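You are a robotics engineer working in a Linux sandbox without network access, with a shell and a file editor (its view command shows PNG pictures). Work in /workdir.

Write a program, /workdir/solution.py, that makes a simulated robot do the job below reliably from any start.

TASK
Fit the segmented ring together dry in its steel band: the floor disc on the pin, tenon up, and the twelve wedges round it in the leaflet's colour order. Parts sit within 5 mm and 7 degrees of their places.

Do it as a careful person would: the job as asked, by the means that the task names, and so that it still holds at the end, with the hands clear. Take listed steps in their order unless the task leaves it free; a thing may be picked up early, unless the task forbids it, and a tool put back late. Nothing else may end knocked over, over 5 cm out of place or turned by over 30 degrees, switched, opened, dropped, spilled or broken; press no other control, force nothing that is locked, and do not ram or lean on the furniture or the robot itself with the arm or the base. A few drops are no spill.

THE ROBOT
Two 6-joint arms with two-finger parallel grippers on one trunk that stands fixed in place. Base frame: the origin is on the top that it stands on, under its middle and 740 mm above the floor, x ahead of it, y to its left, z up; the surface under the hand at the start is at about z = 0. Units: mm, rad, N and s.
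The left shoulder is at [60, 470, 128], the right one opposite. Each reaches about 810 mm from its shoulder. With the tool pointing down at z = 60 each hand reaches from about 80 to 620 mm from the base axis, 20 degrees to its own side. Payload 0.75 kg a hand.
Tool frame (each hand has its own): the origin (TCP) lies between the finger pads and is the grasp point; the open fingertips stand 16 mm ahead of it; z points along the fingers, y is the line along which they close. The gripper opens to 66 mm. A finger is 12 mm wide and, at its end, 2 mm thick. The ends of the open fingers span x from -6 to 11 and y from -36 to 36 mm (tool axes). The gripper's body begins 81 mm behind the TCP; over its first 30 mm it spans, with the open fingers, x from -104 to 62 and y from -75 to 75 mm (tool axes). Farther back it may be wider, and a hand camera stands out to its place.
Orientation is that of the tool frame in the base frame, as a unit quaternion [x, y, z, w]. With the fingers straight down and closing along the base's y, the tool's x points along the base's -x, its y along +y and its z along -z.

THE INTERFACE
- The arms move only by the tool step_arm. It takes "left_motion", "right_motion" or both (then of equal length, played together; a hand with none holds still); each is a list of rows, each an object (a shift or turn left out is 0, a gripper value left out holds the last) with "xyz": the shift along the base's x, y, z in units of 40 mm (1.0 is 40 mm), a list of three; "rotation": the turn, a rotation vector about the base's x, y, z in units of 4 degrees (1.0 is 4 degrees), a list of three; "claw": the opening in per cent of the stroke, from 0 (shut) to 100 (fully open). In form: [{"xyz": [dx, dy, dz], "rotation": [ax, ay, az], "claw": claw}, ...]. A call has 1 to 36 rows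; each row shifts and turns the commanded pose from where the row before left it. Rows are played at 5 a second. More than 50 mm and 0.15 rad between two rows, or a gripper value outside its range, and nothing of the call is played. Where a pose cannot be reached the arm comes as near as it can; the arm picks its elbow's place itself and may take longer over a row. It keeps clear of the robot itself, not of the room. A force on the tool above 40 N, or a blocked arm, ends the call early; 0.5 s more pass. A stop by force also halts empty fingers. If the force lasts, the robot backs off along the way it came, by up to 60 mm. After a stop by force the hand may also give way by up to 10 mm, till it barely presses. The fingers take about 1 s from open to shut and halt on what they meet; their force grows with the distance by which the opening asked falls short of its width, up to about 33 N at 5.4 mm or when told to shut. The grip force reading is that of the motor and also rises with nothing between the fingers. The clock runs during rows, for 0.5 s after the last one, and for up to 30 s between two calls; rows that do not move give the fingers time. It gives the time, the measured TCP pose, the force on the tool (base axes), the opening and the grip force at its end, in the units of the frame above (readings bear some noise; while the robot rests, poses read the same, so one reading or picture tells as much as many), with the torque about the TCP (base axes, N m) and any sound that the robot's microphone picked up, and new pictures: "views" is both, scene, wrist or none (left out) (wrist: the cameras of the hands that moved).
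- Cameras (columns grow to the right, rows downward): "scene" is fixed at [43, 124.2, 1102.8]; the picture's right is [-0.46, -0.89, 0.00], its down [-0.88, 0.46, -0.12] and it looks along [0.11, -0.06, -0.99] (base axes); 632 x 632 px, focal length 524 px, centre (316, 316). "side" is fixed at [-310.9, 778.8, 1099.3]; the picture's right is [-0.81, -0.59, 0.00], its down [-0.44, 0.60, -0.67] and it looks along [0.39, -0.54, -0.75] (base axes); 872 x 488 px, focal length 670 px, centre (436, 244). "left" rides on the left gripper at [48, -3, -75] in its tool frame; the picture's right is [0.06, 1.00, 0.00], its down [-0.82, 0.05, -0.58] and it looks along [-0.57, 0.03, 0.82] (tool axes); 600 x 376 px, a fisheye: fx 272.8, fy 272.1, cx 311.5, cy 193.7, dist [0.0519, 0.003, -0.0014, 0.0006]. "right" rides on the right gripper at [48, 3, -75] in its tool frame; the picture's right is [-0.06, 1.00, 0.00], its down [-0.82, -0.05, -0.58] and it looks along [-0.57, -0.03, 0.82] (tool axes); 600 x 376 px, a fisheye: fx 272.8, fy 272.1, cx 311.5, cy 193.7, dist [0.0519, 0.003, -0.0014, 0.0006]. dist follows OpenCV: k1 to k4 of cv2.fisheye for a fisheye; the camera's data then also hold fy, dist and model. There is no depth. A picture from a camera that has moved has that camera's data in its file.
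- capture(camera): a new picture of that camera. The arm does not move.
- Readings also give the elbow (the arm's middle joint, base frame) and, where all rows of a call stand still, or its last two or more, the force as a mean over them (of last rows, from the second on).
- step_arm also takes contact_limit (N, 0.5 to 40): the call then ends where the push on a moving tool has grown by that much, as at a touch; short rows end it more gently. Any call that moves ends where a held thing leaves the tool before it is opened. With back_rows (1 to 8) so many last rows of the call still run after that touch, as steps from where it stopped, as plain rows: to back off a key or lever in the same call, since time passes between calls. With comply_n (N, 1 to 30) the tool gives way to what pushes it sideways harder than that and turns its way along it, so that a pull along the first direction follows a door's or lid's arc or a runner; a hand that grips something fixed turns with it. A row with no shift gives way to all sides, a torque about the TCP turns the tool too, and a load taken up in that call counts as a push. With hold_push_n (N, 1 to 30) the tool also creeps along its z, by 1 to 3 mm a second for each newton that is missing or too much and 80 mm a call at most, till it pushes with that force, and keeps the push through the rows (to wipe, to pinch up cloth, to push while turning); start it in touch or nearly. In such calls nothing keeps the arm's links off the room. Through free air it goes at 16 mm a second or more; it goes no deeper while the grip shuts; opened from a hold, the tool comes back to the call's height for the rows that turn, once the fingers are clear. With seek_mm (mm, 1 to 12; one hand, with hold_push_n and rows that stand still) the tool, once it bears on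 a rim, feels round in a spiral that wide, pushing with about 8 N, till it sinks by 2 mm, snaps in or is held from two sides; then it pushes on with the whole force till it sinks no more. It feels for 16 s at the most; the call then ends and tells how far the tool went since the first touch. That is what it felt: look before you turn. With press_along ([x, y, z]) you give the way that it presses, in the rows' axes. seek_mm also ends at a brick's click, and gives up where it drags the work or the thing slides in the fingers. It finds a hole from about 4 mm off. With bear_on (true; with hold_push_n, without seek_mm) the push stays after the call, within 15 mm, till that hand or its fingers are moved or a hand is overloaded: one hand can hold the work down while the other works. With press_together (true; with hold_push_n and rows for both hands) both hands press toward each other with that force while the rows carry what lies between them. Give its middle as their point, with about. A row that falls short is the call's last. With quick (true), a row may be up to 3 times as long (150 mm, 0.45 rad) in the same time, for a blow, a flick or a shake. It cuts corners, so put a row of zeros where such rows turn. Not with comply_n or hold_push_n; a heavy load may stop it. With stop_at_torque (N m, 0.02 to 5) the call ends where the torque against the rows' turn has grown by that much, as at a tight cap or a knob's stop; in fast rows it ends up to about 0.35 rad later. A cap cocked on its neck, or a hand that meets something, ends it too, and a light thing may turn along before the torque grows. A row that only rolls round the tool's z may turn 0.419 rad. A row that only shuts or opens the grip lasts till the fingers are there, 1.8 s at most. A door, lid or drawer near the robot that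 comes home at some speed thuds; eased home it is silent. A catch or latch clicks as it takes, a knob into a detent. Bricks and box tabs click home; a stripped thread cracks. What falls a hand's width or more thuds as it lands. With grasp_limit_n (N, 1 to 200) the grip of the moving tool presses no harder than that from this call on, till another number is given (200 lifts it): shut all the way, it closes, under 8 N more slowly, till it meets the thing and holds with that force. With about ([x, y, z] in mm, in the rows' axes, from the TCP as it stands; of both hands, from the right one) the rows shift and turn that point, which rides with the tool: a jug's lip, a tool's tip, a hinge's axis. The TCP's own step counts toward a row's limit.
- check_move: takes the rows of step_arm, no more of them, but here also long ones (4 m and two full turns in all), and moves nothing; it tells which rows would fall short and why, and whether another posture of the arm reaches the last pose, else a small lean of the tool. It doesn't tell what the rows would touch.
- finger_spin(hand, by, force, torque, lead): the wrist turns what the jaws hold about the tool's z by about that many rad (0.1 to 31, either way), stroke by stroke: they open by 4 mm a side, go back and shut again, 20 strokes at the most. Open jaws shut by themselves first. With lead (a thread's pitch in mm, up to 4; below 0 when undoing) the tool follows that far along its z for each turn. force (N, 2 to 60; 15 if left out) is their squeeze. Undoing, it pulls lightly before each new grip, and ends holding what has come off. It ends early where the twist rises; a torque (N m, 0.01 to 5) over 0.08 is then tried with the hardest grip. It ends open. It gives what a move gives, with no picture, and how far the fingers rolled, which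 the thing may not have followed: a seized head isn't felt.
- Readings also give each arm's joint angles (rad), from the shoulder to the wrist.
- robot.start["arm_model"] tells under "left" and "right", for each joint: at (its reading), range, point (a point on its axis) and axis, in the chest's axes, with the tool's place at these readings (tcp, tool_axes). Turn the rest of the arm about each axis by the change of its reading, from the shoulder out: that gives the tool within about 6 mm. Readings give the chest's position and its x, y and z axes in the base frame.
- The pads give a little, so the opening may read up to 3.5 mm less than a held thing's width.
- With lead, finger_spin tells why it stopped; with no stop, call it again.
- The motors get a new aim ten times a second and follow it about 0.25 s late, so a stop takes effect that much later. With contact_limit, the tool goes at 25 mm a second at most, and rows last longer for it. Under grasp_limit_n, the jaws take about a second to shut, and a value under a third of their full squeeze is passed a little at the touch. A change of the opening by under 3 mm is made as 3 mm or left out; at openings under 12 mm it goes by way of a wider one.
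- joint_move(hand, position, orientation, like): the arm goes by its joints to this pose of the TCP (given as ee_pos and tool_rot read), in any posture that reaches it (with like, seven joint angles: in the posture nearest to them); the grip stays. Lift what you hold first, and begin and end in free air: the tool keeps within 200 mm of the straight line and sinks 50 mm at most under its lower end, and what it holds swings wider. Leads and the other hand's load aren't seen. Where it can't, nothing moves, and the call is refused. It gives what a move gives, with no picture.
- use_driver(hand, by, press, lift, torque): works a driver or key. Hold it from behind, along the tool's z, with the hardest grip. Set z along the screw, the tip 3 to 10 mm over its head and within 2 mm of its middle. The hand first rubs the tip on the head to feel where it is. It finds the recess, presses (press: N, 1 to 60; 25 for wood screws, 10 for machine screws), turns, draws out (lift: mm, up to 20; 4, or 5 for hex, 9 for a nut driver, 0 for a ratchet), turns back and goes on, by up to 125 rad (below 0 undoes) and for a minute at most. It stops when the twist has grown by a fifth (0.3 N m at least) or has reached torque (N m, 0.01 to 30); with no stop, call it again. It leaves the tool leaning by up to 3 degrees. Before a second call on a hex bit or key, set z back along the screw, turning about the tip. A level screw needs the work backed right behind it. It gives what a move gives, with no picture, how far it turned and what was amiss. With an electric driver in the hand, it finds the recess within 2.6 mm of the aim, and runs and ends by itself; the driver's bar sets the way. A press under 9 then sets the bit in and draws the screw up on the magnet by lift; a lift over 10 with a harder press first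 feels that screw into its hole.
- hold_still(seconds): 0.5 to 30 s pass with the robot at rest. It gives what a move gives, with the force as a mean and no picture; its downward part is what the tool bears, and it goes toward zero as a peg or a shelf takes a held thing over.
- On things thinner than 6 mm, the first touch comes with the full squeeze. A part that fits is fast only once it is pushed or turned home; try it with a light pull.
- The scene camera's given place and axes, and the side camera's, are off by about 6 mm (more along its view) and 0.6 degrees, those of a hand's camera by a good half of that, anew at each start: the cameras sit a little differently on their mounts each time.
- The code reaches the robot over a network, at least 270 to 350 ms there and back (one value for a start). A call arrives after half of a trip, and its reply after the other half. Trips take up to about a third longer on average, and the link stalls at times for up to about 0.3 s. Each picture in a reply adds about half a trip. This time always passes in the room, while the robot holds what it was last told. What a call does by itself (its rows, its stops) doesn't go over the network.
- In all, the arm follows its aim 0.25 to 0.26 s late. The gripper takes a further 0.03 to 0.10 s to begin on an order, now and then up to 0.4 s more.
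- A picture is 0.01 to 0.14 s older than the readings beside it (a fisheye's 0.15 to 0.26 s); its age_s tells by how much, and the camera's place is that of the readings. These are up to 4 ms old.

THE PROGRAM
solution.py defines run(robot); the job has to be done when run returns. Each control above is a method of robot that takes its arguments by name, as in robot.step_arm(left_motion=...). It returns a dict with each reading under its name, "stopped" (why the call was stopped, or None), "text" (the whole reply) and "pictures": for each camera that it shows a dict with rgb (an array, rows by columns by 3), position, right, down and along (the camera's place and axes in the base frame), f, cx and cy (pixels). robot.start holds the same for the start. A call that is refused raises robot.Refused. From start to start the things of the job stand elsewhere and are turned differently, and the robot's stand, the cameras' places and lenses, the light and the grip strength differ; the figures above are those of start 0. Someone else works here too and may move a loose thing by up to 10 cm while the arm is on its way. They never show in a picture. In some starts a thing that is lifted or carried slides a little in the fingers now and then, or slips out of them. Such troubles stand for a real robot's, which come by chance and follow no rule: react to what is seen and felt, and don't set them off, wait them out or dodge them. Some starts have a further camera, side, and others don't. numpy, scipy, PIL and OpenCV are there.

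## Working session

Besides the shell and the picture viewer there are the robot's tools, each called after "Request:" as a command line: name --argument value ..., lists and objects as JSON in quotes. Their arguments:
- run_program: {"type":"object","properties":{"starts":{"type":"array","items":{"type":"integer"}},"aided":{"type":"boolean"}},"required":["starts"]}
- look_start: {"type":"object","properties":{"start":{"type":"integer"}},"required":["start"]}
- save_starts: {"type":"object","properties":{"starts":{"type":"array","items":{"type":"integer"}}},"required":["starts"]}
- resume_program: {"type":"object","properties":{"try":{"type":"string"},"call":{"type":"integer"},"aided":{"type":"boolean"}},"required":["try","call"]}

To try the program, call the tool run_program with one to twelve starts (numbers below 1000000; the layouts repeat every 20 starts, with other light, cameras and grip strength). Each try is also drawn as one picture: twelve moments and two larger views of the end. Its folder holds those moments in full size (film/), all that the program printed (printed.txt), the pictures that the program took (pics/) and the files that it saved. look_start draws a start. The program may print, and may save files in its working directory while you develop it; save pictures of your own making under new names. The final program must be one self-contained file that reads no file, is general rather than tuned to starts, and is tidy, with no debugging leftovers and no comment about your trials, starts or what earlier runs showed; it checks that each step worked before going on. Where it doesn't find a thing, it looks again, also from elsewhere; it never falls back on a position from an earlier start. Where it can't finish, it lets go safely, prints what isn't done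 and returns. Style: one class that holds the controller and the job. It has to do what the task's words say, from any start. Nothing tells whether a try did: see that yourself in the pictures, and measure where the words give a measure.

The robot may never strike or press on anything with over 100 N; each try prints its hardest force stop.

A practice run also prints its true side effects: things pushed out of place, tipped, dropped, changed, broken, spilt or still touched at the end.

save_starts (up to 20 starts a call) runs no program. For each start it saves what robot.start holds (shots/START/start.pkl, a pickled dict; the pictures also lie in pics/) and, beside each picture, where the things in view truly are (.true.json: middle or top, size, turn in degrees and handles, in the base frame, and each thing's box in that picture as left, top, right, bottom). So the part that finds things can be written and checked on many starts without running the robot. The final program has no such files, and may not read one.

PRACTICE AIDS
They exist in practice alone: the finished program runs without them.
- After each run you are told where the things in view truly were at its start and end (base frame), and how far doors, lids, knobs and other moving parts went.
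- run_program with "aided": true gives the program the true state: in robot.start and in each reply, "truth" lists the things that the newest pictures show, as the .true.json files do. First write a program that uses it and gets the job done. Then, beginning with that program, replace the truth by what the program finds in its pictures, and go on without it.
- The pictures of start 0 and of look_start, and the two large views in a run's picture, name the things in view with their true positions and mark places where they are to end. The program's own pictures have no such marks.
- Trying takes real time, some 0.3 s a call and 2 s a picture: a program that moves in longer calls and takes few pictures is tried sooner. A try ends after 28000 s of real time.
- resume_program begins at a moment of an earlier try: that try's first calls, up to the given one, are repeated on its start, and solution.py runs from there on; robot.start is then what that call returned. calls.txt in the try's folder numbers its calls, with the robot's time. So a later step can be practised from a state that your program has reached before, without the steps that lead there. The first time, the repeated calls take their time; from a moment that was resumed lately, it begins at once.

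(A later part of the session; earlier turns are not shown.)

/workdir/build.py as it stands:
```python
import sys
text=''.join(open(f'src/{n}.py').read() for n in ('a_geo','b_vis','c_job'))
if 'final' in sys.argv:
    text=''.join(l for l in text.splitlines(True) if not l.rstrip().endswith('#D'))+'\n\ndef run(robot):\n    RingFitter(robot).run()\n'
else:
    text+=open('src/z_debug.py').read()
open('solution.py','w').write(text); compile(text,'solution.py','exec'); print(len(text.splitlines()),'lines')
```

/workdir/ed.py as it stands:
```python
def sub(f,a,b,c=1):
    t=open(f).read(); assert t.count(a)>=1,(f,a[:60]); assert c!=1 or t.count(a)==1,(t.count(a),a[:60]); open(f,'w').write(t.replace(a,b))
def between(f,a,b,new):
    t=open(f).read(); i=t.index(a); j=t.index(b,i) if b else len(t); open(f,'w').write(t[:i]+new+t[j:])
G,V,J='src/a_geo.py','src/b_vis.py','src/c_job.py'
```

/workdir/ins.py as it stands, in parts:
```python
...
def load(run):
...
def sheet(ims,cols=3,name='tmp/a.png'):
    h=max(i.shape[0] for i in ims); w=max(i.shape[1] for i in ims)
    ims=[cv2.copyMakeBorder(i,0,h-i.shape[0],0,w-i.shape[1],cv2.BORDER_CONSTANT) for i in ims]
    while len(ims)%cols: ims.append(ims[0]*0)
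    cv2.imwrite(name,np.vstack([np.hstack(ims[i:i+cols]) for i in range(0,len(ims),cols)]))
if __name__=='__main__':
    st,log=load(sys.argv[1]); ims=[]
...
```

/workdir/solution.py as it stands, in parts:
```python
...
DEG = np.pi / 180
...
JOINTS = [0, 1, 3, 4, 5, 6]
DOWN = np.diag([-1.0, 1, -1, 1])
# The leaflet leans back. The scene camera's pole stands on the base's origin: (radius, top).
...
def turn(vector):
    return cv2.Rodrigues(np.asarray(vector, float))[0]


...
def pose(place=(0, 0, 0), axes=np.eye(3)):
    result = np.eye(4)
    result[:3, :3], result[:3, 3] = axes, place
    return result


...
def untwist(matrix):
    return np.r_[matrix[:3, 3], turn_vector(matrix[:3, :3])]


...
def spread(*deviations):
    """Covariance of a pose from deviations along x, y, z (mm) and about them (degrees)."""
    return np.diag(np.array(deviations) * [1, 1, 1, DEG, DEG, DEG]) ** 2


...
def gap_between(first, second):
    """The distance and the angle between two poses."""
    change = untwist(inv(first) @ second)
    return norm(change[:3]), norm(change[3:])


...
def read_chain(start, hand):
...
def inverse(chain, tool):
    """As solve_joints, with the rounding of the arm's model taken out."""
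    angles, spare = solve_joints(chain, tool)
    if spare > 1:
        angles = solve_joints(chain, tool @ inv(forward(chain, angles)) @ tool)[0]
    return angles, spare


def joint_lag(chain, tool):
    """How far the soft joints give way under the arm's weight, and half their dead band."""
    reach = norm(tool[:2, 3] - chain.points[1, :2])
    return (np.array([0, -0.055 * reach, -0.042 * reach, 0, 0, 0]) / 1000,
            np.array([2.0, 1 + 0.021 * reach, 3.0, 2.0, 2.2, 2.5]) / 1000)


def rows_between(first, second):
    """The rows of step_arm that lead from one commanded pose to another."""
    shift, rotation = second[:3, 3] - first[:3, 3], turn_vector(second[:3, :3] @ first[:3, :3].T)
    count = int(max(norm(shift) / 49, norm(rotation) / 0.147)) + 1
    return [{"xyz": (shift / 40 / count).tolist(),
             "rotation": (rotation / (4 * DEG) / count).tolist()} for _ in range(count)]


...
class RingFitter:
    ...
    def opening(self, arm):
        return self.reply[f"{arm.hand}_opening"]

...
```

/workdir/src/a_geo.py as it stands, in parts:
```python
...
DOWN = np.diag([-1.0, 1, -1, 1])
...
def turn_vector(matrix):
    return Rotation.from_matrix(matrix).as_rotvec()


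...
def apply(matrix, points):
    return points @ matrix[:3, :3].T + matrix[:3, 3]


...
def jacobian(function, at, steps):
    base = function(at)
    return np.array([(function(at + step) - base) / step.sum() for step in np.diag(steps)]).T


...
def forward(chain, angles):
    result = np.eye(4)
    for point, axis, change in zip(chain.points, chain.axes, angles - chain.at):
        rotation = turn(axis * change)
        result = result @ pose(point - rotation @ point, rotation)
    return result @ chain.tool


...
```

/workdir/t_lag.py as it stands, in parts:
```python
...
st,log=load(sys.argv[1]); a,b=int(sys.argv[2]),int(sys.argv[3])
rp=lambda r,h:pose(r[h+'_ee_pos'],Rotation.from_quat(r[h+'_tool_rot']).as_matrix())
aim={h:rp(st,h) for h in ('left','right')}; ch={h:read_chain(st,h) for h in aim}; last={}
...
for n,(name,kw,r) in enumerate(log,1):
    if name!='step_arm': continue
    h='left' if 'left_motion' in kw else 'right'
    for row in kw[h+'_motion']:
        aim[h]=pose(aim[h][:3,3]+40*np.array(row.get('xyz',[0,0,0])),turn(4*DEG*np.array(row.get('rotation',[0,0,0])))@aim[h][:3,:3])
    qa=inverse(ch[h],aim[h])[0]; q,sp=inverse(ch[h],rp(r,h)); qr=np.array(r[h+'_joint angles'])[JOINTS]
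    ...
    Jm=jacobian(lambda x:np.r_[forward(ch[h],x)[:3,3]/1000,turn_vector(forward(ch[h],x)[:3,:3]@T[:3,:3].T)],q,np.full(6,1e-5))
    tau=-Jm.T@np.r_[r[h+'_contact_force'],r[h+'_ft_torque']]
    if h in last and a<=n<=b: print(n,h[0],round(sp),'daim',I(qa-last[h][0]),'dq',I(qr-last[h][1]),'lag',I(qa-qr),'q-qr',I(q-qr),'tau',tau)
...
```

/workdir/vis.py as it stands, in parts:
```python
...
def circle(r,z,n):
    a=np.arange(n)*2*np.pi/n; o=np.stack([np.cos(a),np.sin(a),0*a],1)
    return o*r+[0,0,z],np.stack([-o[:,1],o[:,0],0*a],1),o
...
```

```bash
cd /workdir && ls -l --time-style=full-iso runs/010_start10 runs/010_start4 solution.py | cut -c30-; ls -l --time-style=full-iso runs/010_start10/pics | sed -n '2p;100p;$p' | cut -c30-; ls runs/010_start10/pics/*.png | wc -l; du -sh runs; df -h /workdir | tail -1; grep -c miss runs/010*/debug.txt; python3 ins.py 010_start10 134 135 176 249 248 175
```

```text
2 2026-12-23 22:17:50.698998045 +0000 solution.py



940 1970-01-01 00:00:00.000000000 +0000 calls.txt
164 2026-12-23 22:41:05.754003173 +0000 debug.txt
096 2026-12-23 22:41:52.699212163 +0000 film
344 1970-01-01 00:00:00.000000000 +0000 film.png
337 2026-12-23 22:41:05.763210448 +0000 log.pkl
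480 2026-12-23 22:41:00.451779599 +0000 pics
198 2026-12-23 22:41:05.747253043 +0000 printed.txt
412 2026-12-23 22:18:24.184258789 +0000 solution.py



920 1970-01-01 00:00:00.000000000 +0000 calls.txt
440 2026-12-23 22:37:44.972572510 +0000 debug.txt
096 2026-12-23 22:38:24.139204540 +0000 film
806 1970-01-01 00:00:00.000000000 +0000 film.png
217 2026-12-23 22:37:44.975203109 +0000 log.pkl
480 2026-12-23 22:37:39.407428422 +0000 pics
 83 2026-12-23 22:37:44.967203109 +0000 printed.txt
412 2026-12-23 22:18:22.326227919 +0000 solution.py
69 1970-01-01 00:00:00.000000000 +0000 000_left.json
73 1970-01-01 00:00:00.000000000 +0000 096_right.json
19 1970-01-01 00:00:00.000000000 +0000 378_right.png
222
345M	runs
/dev/vda        252G  1.9G   80G   3% /
runs/010_start10/debug.txt:91
runs/010_start4/debug.txt:78
```

View /workdir/tmp/a.png

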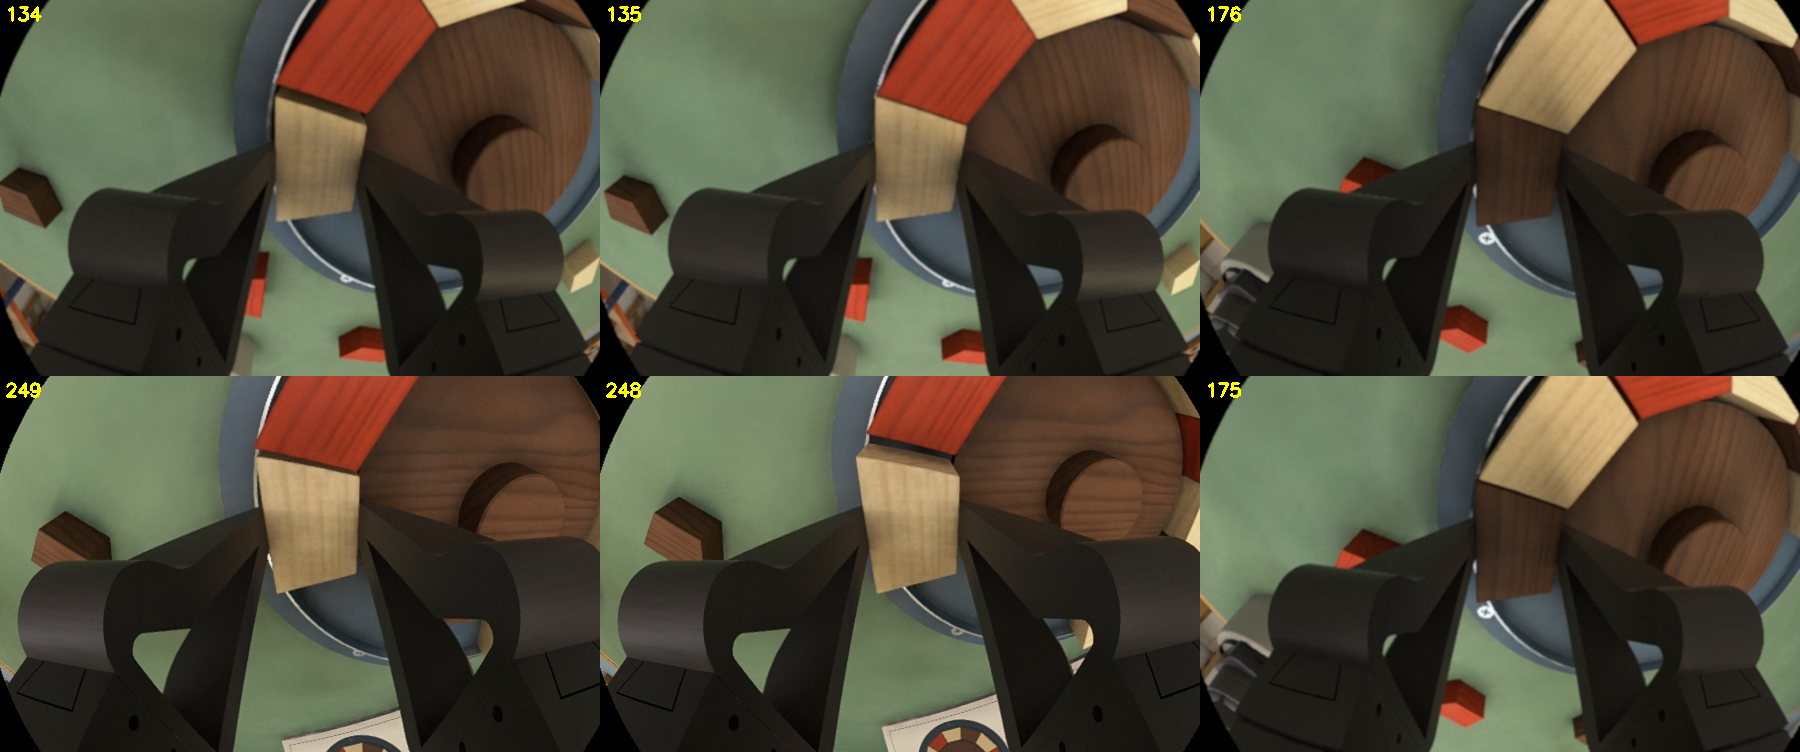

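```bash
cd /workdir && ls runs/010_start4/film; for r in runs/010_start4 runs/010_start10; do grep -E "miss|PLAN|near" $r/debug.txt | python3 -c "
import sys,re
out=''
for l in sys.stdin:
    w=l.replace('[',' ').replace(']',' ').replace(',',' ').split()
    if w[1]=='PLAN': out+='\n'+' '.join(w[2:7])+': '
    elif w[1]=='near': out+='n%s(%s %s %s) '%(w[2],*w[5:8])
    else: out+='%d(%s %s %s) '%(float(w[2])-30,*w[3:6])
print(out)"; done; grep review runs/010_start4/debug.txt | tail -12
```

```text
00_0s.png
01_19s.png
02_62s.png
03_92s.png
04_124s.png
05_156s.png
06_218s.png
07_277s.png
08_351s.png
09_444s.png
10_618s.png
11_711s.png

disc disc left 1 0: n24(1.3 -0.7 -0.6) n0(0.5 -0.2 -1.5) 22(-1.3 -0.2 1.7) 11(0.1 -0.9 0.9) 0(-0.3 -0.4 -0.) 
0 0 right -1 32: n24(0.1 -1.2 -1.) n0(-0.5 0.1 -1.2) 30(1.5 -0. -0.6) 13(3. 0.1 1.3) 13(1.2 -0.7 0.) 0(0.3 -0.2 -0.1) 0(-0.3 0. -0.3) 
1 1 left -1 0: n24(-1.1 0.2 -2.2) n0(-0.1 -0. -0.9) 30(-1.5 -2.5 1.3) 30(0.2 -1.8 1.2) 30(0.5 0.1 -0.4) 13(-0.2 0.6 0.1) 0(0. -0.1 0.) 0(-0.1 0.5 -0.) 
2 2 left -1 0: n24(-0.2 2. -1.4) n0(0.1 1.1 -1.) 30(-0. -1.9 1.8) 30(0.4 0.1 -0.4) 13(0.2 -0.4 -0.3) 0(-0.6 -0.6 0.2) 0(-1.1 1.4 0.2) 0(-1. 1. 0.2) 0(-0.9 0.8 0.1) 
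3 3 left -1 16: n24(0. -1.2 -0.1) n0(0.3 -0.1 -1.4) 30(-0.5 0.6 1.9) 13(-0. -0.4 0.1) 0(-0.5 -0. -0.1) 0(-0.9 1.5 0.2) 0(-0.7 1.4 0.2) 0(-0.6 1.1 0.1) 0(-0.6 0.4 0.9) 
4 4 left -1 0: n24(0.4 -0.4 -2.3) n0(-0.1 0. -1.1) 30(0.2 0.6 2.1) 13(0.2 0.5 1.2) 0(-0.5 -0.1 0.2) 0(-1. 2.9 0.2) 0(-1. 2.4 0.5) 0(-1.5 0.8 0.3) 
5 5 right 1 16: n24(-0.8 -0.6 -1.8) n0(-1.7 0.7 -1.5) 30(0.8 -1.8 2.2) 30(0.3 0. 0.2) 13(0.2 0.2 2.1) 0(-0.1 0.7 0.9) 0(-2.2 0.9 1.5) 
5 5 left 1 0: n24(-1.2 1.6 -1.9) n0(-0.8 0.2 -0.) 30(-0.7 -0.8 2.7) 13(-0.3 0. 1.6) 0(-0.2 0.3 0.5) 0(-0.9 2.6 0.4) 0(-0.2 0.1 0.3) 
6 6 right 1 8: n24(0.6 -1.3 -3.6) n0(-1.9 -1.1 -1.8) 30(0.3 -2. -0.4) 30(0.6 0.7 -0.6) 13(-0.4 -0.6 4.3) 13(-0.6 0.2 2.8) 0(0.5 0.1 0.1) 0(-0.6 1.6 0.3) 0(-0.3 0.2 -0.5) 
7 7 right 1 0: n24(0.5 1. -1.9) n0(0.3 1.5 -1.6) 30(-1.3 -1.2 -0.1) 13(-0.5 0.1 -0.5) 0(-0.3 0.3 -0.7) 0(-1.3 1.3 -0.3) 0(-1.2 3.4 0.5) 0(-3.1 -0.3 3.) 
8 8 right -1 0: n24(-0.3 -0.9 -2.) n0(-0.7 -1.8 -0.3) 30(-0.6 -0.3 -0.6) 13(0.1 -0.2 3.7) 0(-0.2 0.6 0.4) 0(-0.7 0.7 0.1) 
9 9 right 1 0: n24(0.9 -1.2 -1.9) n0(1.9 0.8 -1.2) 30(-0.7 1.7 2.6) 30(-0.8 0.5 1.3) 13(1. 1. 1.) 0(-0.1 0.4 -0.4) 0(-0.2 5.6 -5.3) 0(1. -2. 5.2) 0(-0.5 -1.1 -1.) 0(-0.1 -1.3 -1.) 
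10 10 right -1 8: n24(0.2 -1.5 -2.4) n0(0.5 -1.8 -1.) 30(-0.3 0.3 -0.5) 13(0.5 0.8 2.9) 0(0.4 -1. 0.2) 0(-0.6 -0.8 0.2) 
11 11 left 1 8: n24(2.2 0.1 -3.7) n0(0.8 0.8 -0.8) 30(0.5 -0.3 1.7) 13(-0.4 0.7 -3.) 0(-0.2 -0.1 -1.1) 0(-0.7 -1. 0.1) 0(-0.8 0. 0.5) 

disc disc left 1 0: n24(1.5 -0.8 -1.9) n0(1.6 -1.1 -1.4) 22(1.3 -1.1 2.8) 11(0.9 -0.8 1.2) 0(0. 0.2 -0.1) 
0 0 right -1 0: n24(-0.4 -0.1 -2.8) n0(0.5 1. -0.1) 30(1.9 0.9 1.) 13(2.7 1.3 1.) 13(1. 0.2 1.3) 0(0.7 0.6 0.1) 0(-0.1 -0.1 0.6) 
1 1 right -1 8: n24(0.4 0.6 -5.3) n24(-0.8 0.5 0.3) n0(-1.2 -2. -2.8) n0(-0.5 -1.9 -1.6) 30(1. -0.9 -0.4) 13(1.5 -1.1 -0.1) 13(0.7 -0.8 -0.9) 0(0.5 1.4 -0.1) 0(-0.9 -0.2 1.7) 
2 2 left -1 0: n24(1.3 2. -0.9) n0(-0.2 -0.3 -1.5) 30(-0.3 0.1 2.5) 13(-1. -2.1 1.7) 13(-0.1 -0.3 0.1) 0(-1.1 -0.4 0.1) 0(-1. 1.7 0.4) 0(-1.3 0.5 0.4) 
3 3 left 1 0: n24(-0.8 0.6 -1.) n0(-0.7 -0.6 -2.7) n0(-0.3 -1.5 1.1) 30(-0. 0. 0.5) 13(-0.9 0.3 3.6) 0(-0.7 0.5 0.2) 0(-0.7 1.9 -0.4) 0(-0.8 1.2 -0.3) 0(-0.5 1.2 -0.4) 0(-0.8 0.9 -0.5) 
4 4 left 1 0: n24(1.8 0.3 -2.) n0(-0.7 -0.5 -1.1) 30(-2.2 -0.5 -0.9) 13(-0.5 0.1 -0.6) 0(-0.2 1.2 0.2) 0(-1.3 4.2 -0.1) 
4 4 left -1 0: n24(-0.6 -0. -2.) n0(-0.9 -0.6 -0.1) 30(-1.3 -0.9 3.3) 13(-1.2 -0.4 1.9) 0(-0.5 0.7 0.1) 0(-1. 2.9 0.2) 0(-1.2 0.8 0.3) 
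5 5 left 1 0: n24(1.5 0.2 -2.8) n0(2.4 0.4 -1.) 30(-1.4 3.2 3.5) 30(-0.1 2.9 1.1) 30(-0. 1.9 0.3) 30(-1.1 0.4 0.4) 13(0.1 0.3 -1.1) 0(0.1 -1.3 -0.7) 0(-0.2 1.7 -0.5) 
5 5 left -1 0: n24(2.2 -1.4 -2.2) n0(0.5 0.2 0.7) 30(-3.1 2. 1.8) 30(0.9 0.5 -3.4) 13(-0.2 -0.5 1.8) 0(-0.8 -0.5 -0.5) 0(-0.6 1.5 -0.1) 0(-0.5 0.9 -0.2) 
6 6 left 1 0: n24(0.4 0.1 -0.5) n0(-0.6 0.2 1.1) 30(-1.3 1.8 2.6) 30(-0.4 0.5 -1.3) 13(0.6 0.9 -0.5) 0(0.4 0. -0.2) 0(-0.5 1. 0.2) 
7 7 right -1 0: n24(-3.8 -0.3 -2.1) n0(-0.6 -0.2 -0.5) 30(-3.2 -1.9 6.8) 30(-2.2 -1.3 3.3) 13(-1.1 0.9 1.5) 0(0.8 -0.4 -0.3) 0(-0.4 2. -0.2) 0(-0.7 0.6 0.2) 
8 8 right 1 0: n24(-0.9 -0.4 -2.4) n0(-1.8 1.4 -2.5) n0(0.1 -0.2 -1.2) 30(-4.1 1.7 3.5) 30(-1.9 1.3 0.8) 13(-0.4 1.2 2.2) 
8 8 right -1 0: n24(-0.4 -2.5 1.4) n0(-1.2 -0.2 0.3) 30(-2.7 -0. 4.1) 30(-2. 0. 1.8) 13(-1.7 0.1 2.3) 13(-0.6 0.1 -0.1) 0(-0.8 0.3 0.5) 0(-1.5 0.3 0.) 
9 9 right -1 0: n24(-0.1 0.7 -2.2) n0(-0.6 0.5 -1.1) 30(-1.5 3.3 1.6) 30(-0.1 0.4 0.2) 13(-1.5 0.8 2.6) 13(-1.5 0.7 0.9) 13(-1.3 -0.7 -0.3) 0(-0.1 -0.3 -0.) 0(-1.4 1.3 1.) 0(-0.1 -0.2 0.3) 
10 10 right 1 0: n24(-1.1 0.8 -1.) n0(-1.4 1.8 -0.6) 30(-0. 4.5 2.9) 30(-1.2 3.4 2.5) 30(-0.8 2.3 0.5) 30(-0.6 1.9 0.3) 13(-0.5 -0.9 1.9) 0(-1.3 0.6 -0.3) 0(-1.5 1.5 -0.1) 0(-1.2 0.8 -0.1) 
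11 11 right 1 0: n24(-2.3 1.5 -4.4) n0(-2. 0.8 -2.2) n0(-2.4 1.4 -1.3) 30(-2. 2.6 3.) 30(-0.4 2.2 2.1) 30(-1.1 0.9 2.2) 13(-1.2 -0. 2.9) 0(-0.1 -0.4 -1.5) 0(-1.1 -1.1 -0.3) 0(-1. -1. 0.8) 
282   review 0 51 0.8 [ 0.7 -0.4 -0.1  0.1 -0.  -0.8]
282   review 1 26 0.63 [ 0.9 -0.6 -0.2  0.  -0.  -0.9]
282   review 2 9 0.82 [ 0.6 -1.7  0.1 -0.   0.  -1.1]
282   review 3 10 0.62 [ 0.7 -1.5 -0.   0.  -0.  -1.6]
282   review 4 0 0.0 [ 0.3 -2.7  0.3 -0.  -0.  -2.1]
282   review 5 40 0.77 [ 0.2 -3.3  0.   0.  -0.  -2. ]
282   review 6 52 0.8 [ 0.6 -3.5  0.1 -0.  -0.  -2.5]
282   review 7 52 0.85 [ 0.8 -4.9 -0.4  0.1  0.  -2.5]
282   review 8 15 0.48 [ 0.5 -0.2  0.1 -0.   0.  -2.2]
282   review 9 22 0.92 [ 0.2 -2.9 -0.1  0.  -0.  -3. ]
282   review 10 47 0.98 [ 0.2 -1.8  0.3 -0.   0.  -0.9]
282   review 11 68 0.89 [ 0.3  0.5 -0.2  0.1 -0.   0.2]
```

```bash
cd /workdir && awk '$1>=240 && $1<=247' runs/010_start4/debug.txt | grep -v review; python3 t_lag.py 010_start4 238 246; cat > t_fit.py <<'E'
import sys
from ins import *
from solution import *
np.set_printoptions(precision=1,suppress=True,linewidth=220,legacy='1.25')
rp=lambda r,h:pose(r[h+'_ee_pos'],Rotation.from_quat(r[h+'_tool_rot']).as_matrix())
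def data(run):
    st,log=load(run); aim={h:rp(st,h) for h in ('left','right')}; ch={h:read_chain(st,h) for h in aim}; D={h:[] for h in aim}
    lastq={h:inverse(ch[h],aim[h])[0] for h in aim}; side={h:np.zeros(6) for h in aim}; lasta=dict(lastq)
    for n,(name,kw,r) in enumerate(log,1):
        if name!='step_arm': continue
        h='left' if 'left_motion' in kw else 'right'; moved=0; prev=lasta[h]; a0=prev
        for row in kw[h+'_motion']:
            if 'xyz' not in row: continue
            aim[h]=pose(aim[h][:3,3]+40*np.array(row['xyz']),turn(4*DEG*np.array(row['rotation']))@aim[h][:3,:3]); moved+=1
            prev=lasta[h]; lasta[h]=inverse(ch[h],aim[h])[0]
        q,sp=inverse(ch[h],rp(r,h))
        if moved: D[h].append(dict(n=n,q=q,qa=lasta[h],dq=q-lastq[h],dlast=lasta[h]-prev,rows=moved,sp=sp,T=rp(r,h),elbow=np.array(r[h+'_elbow']),ch=ch[h],open=r[h+'_opening'],F=r[h+'_contact_force']))
        lastq[h]=q
    return D
if __name__=='__main__':
    import matplotlib; matplotlib.use('Agg'); import matplotlib.pyplot as plt
    D=data(sys.argv[1]); f,ax=plt.subplots(4,6,figsize=(22,12))
    for k,h in enumerate(D):
        d=[x for x in D[h] if x['T'][2,3]>52 or x['open']>44.5]
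        q=np.array([x['q'] for x in d]); lag=np.array([x['qa']-x['q'] for x in d])*1e3; dq=np.array([x['dq'] for x in d]); reach=np.array([norm(x['T'][:2,3]-x['ch'].points[1,:2]) for x in d])
        for j in range(6):
            c=np.where(dq[:,j]>1e-3,'r',np.where(dq[:,j]<-1e-3,'b','gray'))
            ax[2*k,j].scatter(q[:,j],lag[:,j],c=c,s=12); ax[2*k,j].set_title(f'{h} j{j+1} vs q'); ax[2*k+1,j].scatter(reach,lag[:,j],c=c,s=12)
    plt.tight_layout(); plt.savefig('tmp/a.png',dpi=75)
E
python3 -c "import matplotlib; print(matplotlib.__version__)"
```

```text
240  held 53 0.87 [ 0.   0.1 -0.   0.   0.   0. ]
240  jig 143 0.83 [ 0.4  0.1  0.1  0.1 -0.1 -0. ]
240 miss 43.0 [ 1.   1.   1.   0.2  0.  -0.2] [0.2, -0.9, 1.6]
241  held 39 0.6 [ 0.1  0.1 -0.2  0.6 -0.  -0. ]
241  held 42 0.57 [ 0.3  3.3 -4.4  7.4  0.2 -0.1]
241  jig 149 0.9 [ 0.2 -0.1 -0.1  0.1 -0.1  0. ]
241 miss 30.0 [-0.1  0.4 -0.4  0.7  0.2 -0. ] [3.0, 3.2, 8.6]
242  held 31 0.49 [ 0.1  0.1 -0.1  0.2  0.   0.1]
242  held 39 0.61 [ 0.2  4.1 -5.2 14.6  0.1  0.6]
242  jig 152 0.9 [ 0.3 -0.   0.1  0.1 -0.  -0. ]
242 miss 30.0 [-0.2  5.6 -5.3 14.9  0.3  0.7] [6.0, 7.4, -1.4]
243  held 7 0.11 [ 0.  -0.   0.1 -0.   0.  -0.1]
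243  held 26 0.5 [ -0.1  -2.9   5.8 -10.4   0.1   0.1]
243  jig 143 0.7 [ 0.2  0.1 -0.   0.1 -0.  -0. ]
243 miss 30.0 [ 1.  -2.   5.2 -9.4  0.9 -0.1] [-3.6, -4.6, -1.1]
244  held 37 0.54 [ 0.2  1.1 -1.2 -1.3  0.1 -0.1]
244  held 49 0.68 [ 0.4  1.8 -2.2  0.6  0.2 -0.1]
244  jig 148 0.8 [ 0.1  0.   0.1  0.1 -0.1  0.1]
244 miss 30.0 [-0.5 -1.1 -1.   0.6  0.5 -0.3] [6.3, 7.6, 2.7]
245  held 49 0.71 [ 0.2  0.1 -0.2  0.3  0.2 -0.2]
245  held 46 0.67 [ 0.2  0.1 -0.2  0.3  0.1 -0.2]
245  jig 146 0.78 [ 0.1 -0.   0.1  0.1 -0.1  0. ]
245 miss 30.0 [-0.1 -1.3 -1.   0.4  0.4 -0.5] [-4.2, -4.2, 0.0]
247  jig 251 0.85 [ 0.1  0.1  0.4  0.1 -0.   0. ]
247 SEAT 9 30 0.75 [-0.4 -3.3 -0.   0.  -0.  -3.1]
247 PLAN 10 10 right -1 8 [ 278.4 -244.8   28.5] [396.1   8.4  46.3]
238 r 41 daim [-17  11  36  28 -24 -41] dq [-19   7  31  24 -24 -31] lag [ -6  27 -30   4  18 -10] q-qr [ 0  2 -3  1  2 -1] tau [0.3 1.  0.6 0.2 0.  0. ]
239 r 41 daim [ 0  4 -9  4  8 -4] dq [ -2   2   0   7   0 -13] lag [ -4  29 -39   1  26  -1] q-qr [ 1 -1  1  0  0  2] tau [-0.   0.8  0.5  0.   0.1 -0. ]
240 r 44 daim [  6  21  25  -4 -41   8] dq [  2  21  19  -3 -31   9] lag [  0  29 -33   0  16  -2] q-qr [ 0 -1  1 -2 -1  1] tau [ 0.4  0.7  0.2  0.  -0.2 -0. ]
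241 r 46 daim [ -2  17  19   5 -36  -5] dq [  2  16  19   3 -37  -3] lag [ -4  30 -32   2  17  -3] q-qr [-1 -1  2  1 -1  0] tau [ 0.4  4.8  3.4 -0.   0.6 -0. ]
242 r 46 daim [  4 -32  10  10   7  37] dq [ 0 -4  6  7  3 31] lag [ -1   2 -28   5  22   3] q-qr [-1  0  0  0  0  2] tau [0.5 0.1 2.1 0.2 2.1 0. ]
243 r 22 daim [ -77  181 -294  205  287  -58] dq [ -77  136 -250  201  255  -57] lag [ -1  47 -72   9  54   2] q-qr [ 0 -2  2  0 -2  0] tau [-0.2 -0.7 -1.3  0.2 -0.9  0. ]
244 r 39 daim [  55 -140  220 -148 -214   42] dq [  57 -101  183 -135 -179   48] lag [ -3   8 -35  -3  18  -4] q-qr [ 0 -1  0 -1 -1  0] tau [ 0.6  2.   3.  -0.   1.8 -0. ]
245 r 38 daim [ -4  31 -24  10  25  -7] dq [ -1   7 -14   4  13   0] lag [ -6  32 -46   2  31 -11] q-qr [ 0 -2  3  0  0  0] tau [-0.6 -0.3 -1.2 -0.1 -1.  -0.1]
246 r 38 daim [0 0 0 0 0 0] dq [ 0  0 -1  0  4 -1] lag [ -6  32 -45   2  27 -10] q-qr [-1 -1  3  0 -1 -1] tau [-0.5 -0.1 -1.  -0.2 -0.9 -0. ]Traceback (most recent call last):
  File "<string>", line 1, in <module>
    import matplotlib; print(matplotlib.__version__)
    ^^^^^^^^^^^^^^^^^
ModuleNotFoundError: No module named 'matplotlib'
```

```bash
cd /workdir && python3 - <<'E'
from ed import *
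between('t_fit.py',"if __name__",None,'''def scat(x,y,c,title):
    im=np.full((220,300,3),255,np.uint8); x0,x1,y0,y1=x.min(),x.max()+1e-6,y.min()-1,y.max()+1
    for v in range(-100,101,10):
        if y0<v<y1: yy=int(205-190*(v-y0)/(y1-y0)); cv2.line(im,(25,yy),(300,yy),(220,220,220)); cv2.putText(im,str(v),(0,yy+4),0,.35,(0,0,0))
    for a,b,k in zip(x,y,c): cv2.circle(im,(int(30+260*(a-x0)/(x1-x0)),int(205-190*(b-y0)/(y1-y0))),2,k,-1)
    cv2.putText(im,f'{title} {x0:.1f}..{x1:.1f}',(30,12),0,.4,(0,0,0)); return im
if __name__=='__main__':
    ims=[]
    for run in sys.argv[1:]:
      D=data(run)
      for k,h in enumerate(D):
        d=[x for x in D[h] if x['T'][2,3]>52 or x['open']>44.5]
        q=np.array([x['q'] for x in d]); lag=np.array([x['qa']-x['q'] for x in d])*1e3; dq=np.array([x['dq'] for x in d]); reach=np.array([norm(x['T'][:2,3]-x['ch'].points[1,:2]) for x in d])
        for j in range(6):
            c=[(0,0,255) if v>1e-3 else (255,0,0) if v<-1e-3 else (0,170,0) for v in dq[:,j]]
            ims.append(scat(reach if j in(1,2) else q[:,j],lag[:,j],c,f'{h} j{j+1}'))
    sheet(ims,6)
''')
E
python3 t_fit.py 010_start4 010_start10
```

```text
(no output)
```

View /workdir/tmp/a.png

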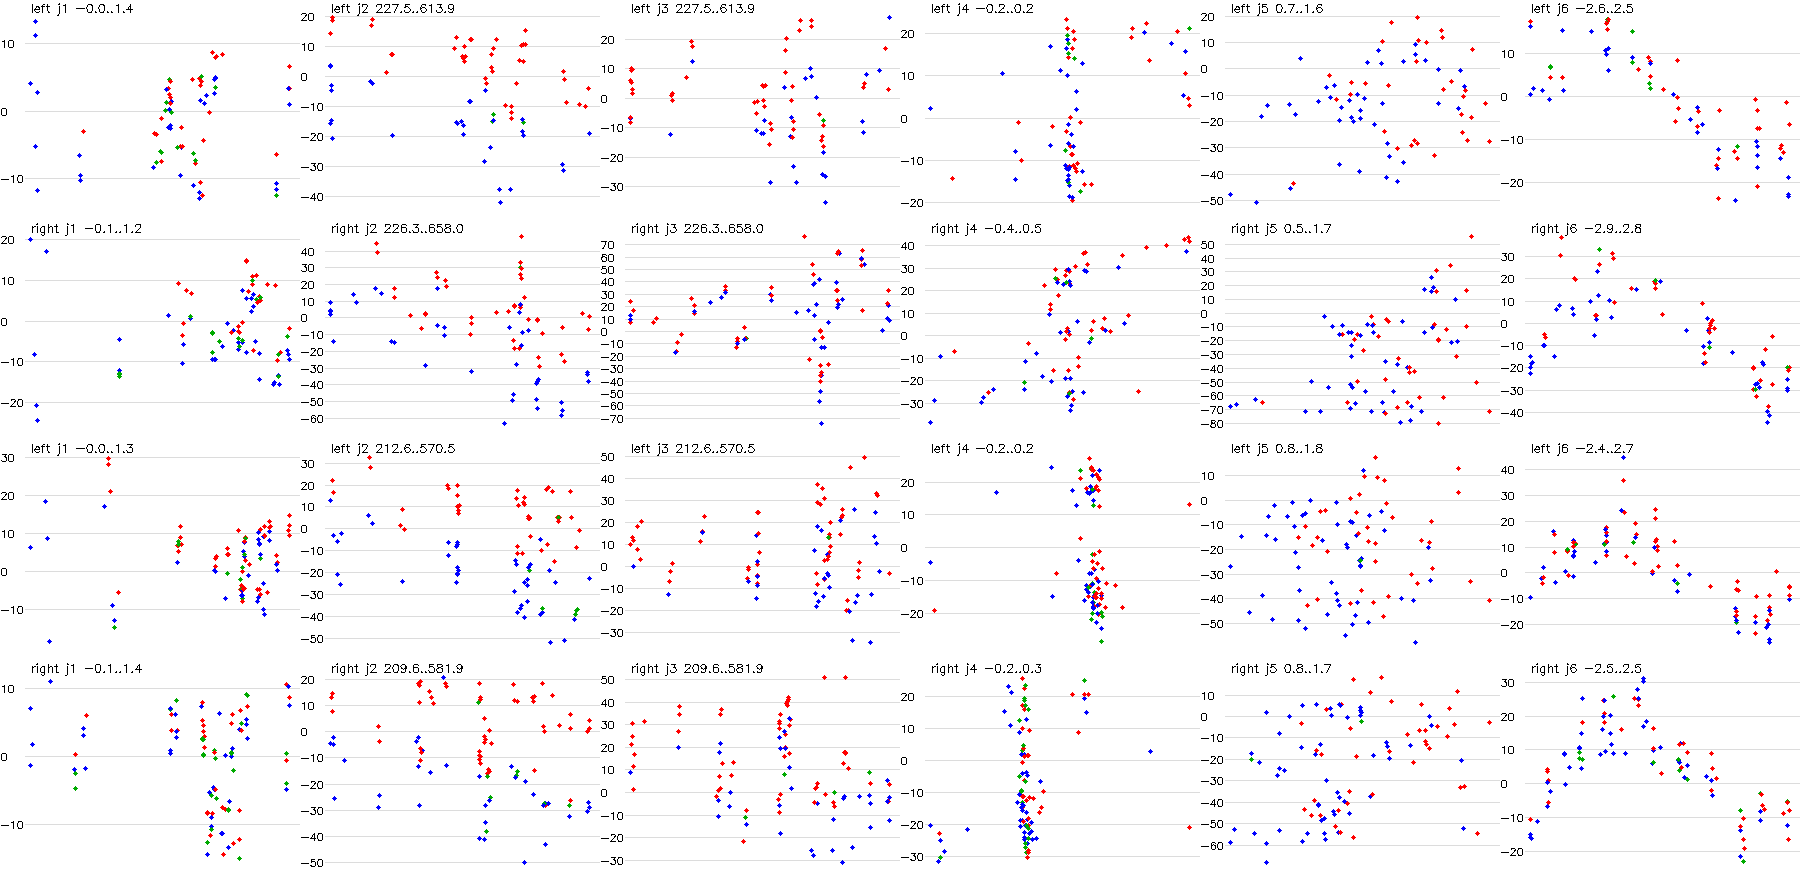

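```bash
cd /workdir && cat > t_fit2.py <<'E'
from t_fit import *
from scipy.optimize import least_squares
for run in sys.argv[1:]:
    D=data(run); st=load(run)[0]
    for h in D:
        ch=D[h][0]['ch']; side=np.zeros(6); rows=[]
        for x in D[h]:
            s=np.where(np.abs(x['dlast'])>3e-4,np.sign(x['dlast']),side); s=np.where((x['rows']<6)&(np.abs(x['dq'])>1e-3),np.sign(x['dq']),s); side=s
            if x['T'][2,3]>52 or x['open']>44.5: rows.append((x,s.copy()))
        Phi=[];Yv=[];Js=[]
        for x,s in rows:
            q=x['q']; T=x['T']
            Jm=jacobian(lambda a:np.r_[forward(ch,a)[:3,3],turn_vector(T[:3,:3].T@forward(ch,a)[:3,:3])],(q+x['qa'])/2,np.full(6,1e-5)); Ji=inv(Jm)
            reach=norm(T[:2,3]-ch.points[1,:2]); w=apply(T,ch.wrist); rw=norm(w[:2]-ch.points[1,:2]); re=norm(x['elbow'][:2]-ch.points[1,:2])*np.sign((x['elbow'][:2]-ch.points[1,:2])@(w[:2]-ch.points[1,:2]))
            E=np.eye(6)
            P=np.c_[Ji*[1,1,1,1e-3,1e-3,1e-3], E[1]*re/5e5, E[1]*rw/5e5, E[2]*(rw-re)/3e5, E[4]*(reach-rw)/1e5, np.diag(s)/1e3, E[1]*s[1]*(reach-500)/5e5]
            W=Jm*np.array([1,1,1,200,200,200])[:,None]
            Phi.append(W@P); Yv.append(W@(x['qa']-q))
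        A=np.vstack(Phi); y=np.concatenate(Yv)
        th=least_squares(lambda t:A@t-y,np.zeros(A.shape[1]),loss='soft_l1').x; r=(A@th-y).reshape(-1,6)
        T0=rp(st,h)
        print(run,h,len(rows),'p0',th[:3],'r0',th[3:6],'sag',th[6:10],'band',th[10:],'res sd',r.std(0)*[1,1,1,5,5,5],'start rot',turn_vector(DOWN[:3,:3].T@T0[:3,:3])*1e3, 'F0',st[h+'_contact_force'])
E
python3 t_fit2.py 010_start4 010_start10
```

```text
010_start4 left 74 p0 [ 1.1 -0.3 -6.1] r0 [-5.  16.  -1.1] sag [ -4.2 -20.7  -6.6  -4.1] band [ 1.5 13.4  6.   1.5  3.2  1.7 10.6] res sd [0.7 0.7 1.  2.6 2.4 3.2] start rot [-6. 12.  2.] F0 [0.0, 1.1, -0.1]
010_start4 right 81 p0 [  0.9   0.3 -10.4] r0 [22.7 14.7 -1.1] sag [ -8.5 -18.3  -6.4  -4.2] band [ 2.2 13.6  5.6  1.7  2.6  2.7 10.5] res sd [1.3 0.8 2.1 4.7 4.  2.8] start rot [16. 10. -4.] F0 [1.0, 0.4, 0.9]
010_start10 left 90 p0 [-0.5 -0.1 -7.5] r0 [-13.2  14.2   1.5] sag [-14.8 -13.2  -9.9  -0. ] band [ 1.7 13.2  6.2  0.6  2.   1.9  9.4] res sd [1.  1.  3.1 5.6 4.  3.4] start rot [-10.  10.   6.] F0 [0.0, 0.1, 0.3]
010_start10 right 97 p0 [ 0.8 -1.5 -7.6] r0 [17.9 12.9  2.5] sag [ -0.9 -21.4  -6.6  -1.3] band [ 1.3 13.6  6.1  1.6  1.2  2.1 11.4] res sd [1.1 1.1 3.  5.  5.  3.3] start rot [12.  8. -4.] F0 [-0.3, 0.0, -0.4]
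```

```bash
cd /workdir && python3 - <<'E'
from ed import *
between(G,'def joint_lag','def rows_between','''def aim_for(chain, angles, side, lag):
    """The command at which the soft joints come to rest at these angles, each from that side.

    `lag` holds the offsets of the command (0 to 5) and of the joints (6 to 11), their sag
    under the arm's weight (12, 13) and their dead bands (14, 15).
    """
    reach = norm(apply(forward(chain, angles), chain.wrist)[:2] - chain.points[1, :2]) / 500
    sag = np.array([0, lag[12] * reach, lag[13], 0, 0, 0])
    band = lag[14] * np.array([1.0, 0, 3, 1, 1, 1]) + lag[15] * (0.2 + 0.8 * reach) * np.eye(6)[1]
    tool = forward(chain, angles + lag[6:12] + side * band - sag)
    return pose(lag[:3]) @ tool @ pose(axes=turn(lag[3:6]))


''')
sub(G,'DOWN = np.diag','''# What is expected of an arm's lag (see aim_for) before it has moved, and how surely.
LAG = np.r_[0, 0, -7, np.zeros(9), 0.022, 0.007, 0.0018, 0.013]
LAG_DOUBT = np.diag(np.r_[2, 2, 3, 0.015, 0.015, 0.004, np.full(6, 0.002), 0.005, 0.003, 0.0005,
                          0.003] ** 2)
DOWN = np.diag''')
E
python3 build.py; cat > t_fit3.py <<'E'
from t_fit import *
import solution as S
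for qn,q0 in ((0.002,0.0003),(0.002,0.001),(0.001,0.0005),(0.004,0.0005)):
  out=[]
  for run in sys.argv[1:]:
    D=data(run); st=load(run)[0]
    for h in D:
        ch=D[h][0]['ch']; side=np.zeros(6); lag=LAG.copy(); P=LAG_DOUBT.copy(); last=None; E=[]
        for x in D[h]:
            s=np.where(np.abs(x['dlast'])>3e-4,np.sign(x['dlast']),side); s=np.where((x['rows']<6)&(np.abs(x['dq'])>1e-3),np.sign(x['dq']),s); side=s
            if not(x['T'][2,3]>52 or x['open']>44.5): continue
            aim=forward(ch,x['qa']); d,a=gap_between(aim,last if last is not None else aim); last=aim
            P[6:12,6:12]+=np.eye(6)*(q0**2+qn**2*(d/300+a/2))
            f=lambda l:untwist(inv(aim)@aim_for(ch,x['q'],side,l))
            H=jacobian(f,lag,np.full(16,1e-5)); K=P@H.T@inv(H@P@H.T+spread(1,1,1.5,.2,.2,.2)); e=f(lag)
            lag=lag-K@e; P=P-K@H@P; E.append(np.r_[e*[1,1,1,1e3,1e3,1e3],d>60])
        E=np.array(E); out.append(np.r_[np.sqrt((E[E[:,6]==1,:3]**2).mean(0)),np.sqrt((E[E[:,6]==0,:6]**2).mean(0))])
        if qn==.004: print(lag[:3],lag[3:]*1e3)
  print(qn,q0,*out)
E
python3 t_fit3.py 010_start4 010_start10
```

```text
1496 lines
0.002 0.0003 [0.9 1.  1.1 0.8 0.6 1.1 2.9 3.8 3.3] [1.5 1.1 2.5 1.3 1.1 2.3 5.3 6.3 3.4] [1.1 1.2 2.  1.  1.1 4.1 7.1 5.6 3.8] [1.1 1.4 2.2 1.4 1.  3.9 6.9 6.9 3.6]
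0.002 0.001 [0.9 1.  1.1 0.8 0.6 1.1 2.9 3.8 3.3] [1.5 1.1 2.5 1.4 1.1 2.4 5.3 6.5 3.4] [1.1 1.3 2.2 1.1 1.1 4.2 7.2 5.8 3.9] [1.  1.4 2.3 1.4 1.  4.  7.1 7.  3.7]
0.001 0.0005 [0.9 1.  1.  0.7 0.6 1.  2.7 3.8 3.3] [1.5 1.1 2.6 1.3 1.1 2.1 5.1 6.  3.2] [1.1 1.2 1.9 1.  1.1 4.  6.9 5.6 3.6] [1.1 1.5 2.1 1.3 1.  3.8 6.7 6.6 3.5]
[ 1.3 -0.1 -5.7] [-5.  15.9  0.3 -0.   3.1  7.7 -2.3  0.3  1.9 23.4  5.1  1.8 13.2]
[  0.8   0.3 -10.4] [21.5 14.7  0.7 -0.2  7.9 -5.1 -2.   2.8  0.7 22.2  5.1  1.8 14. ]
[ 0.3 -0.  -7.7] [-13.3  13.9   2.5   1.7  -3.6  -6.7   0.5   7.9   5.5  20.1   6.6   2.   11.4]
[ 0.3 -0.8 -7.2] [17.9 11.9  0.1 -5.9 -3.3  0.1 -0.5 -3.6 -0.2 22.9  3.2  1.7 12.2]
0.004 0.0005 [1.  1.1 1.2 0.8 0.7 1.1 3.1 3.9 3.4] [1.5 1.1 2.5 1.4 1.  2.6 5.4 6.7 3.5] [1.2 1.3 2.3 1.1 1.1 4.3 7.4 5.9 4.1] [1.  1.3 2.4 1.4 1.  4.2 7.3 7.1 3.8]
```

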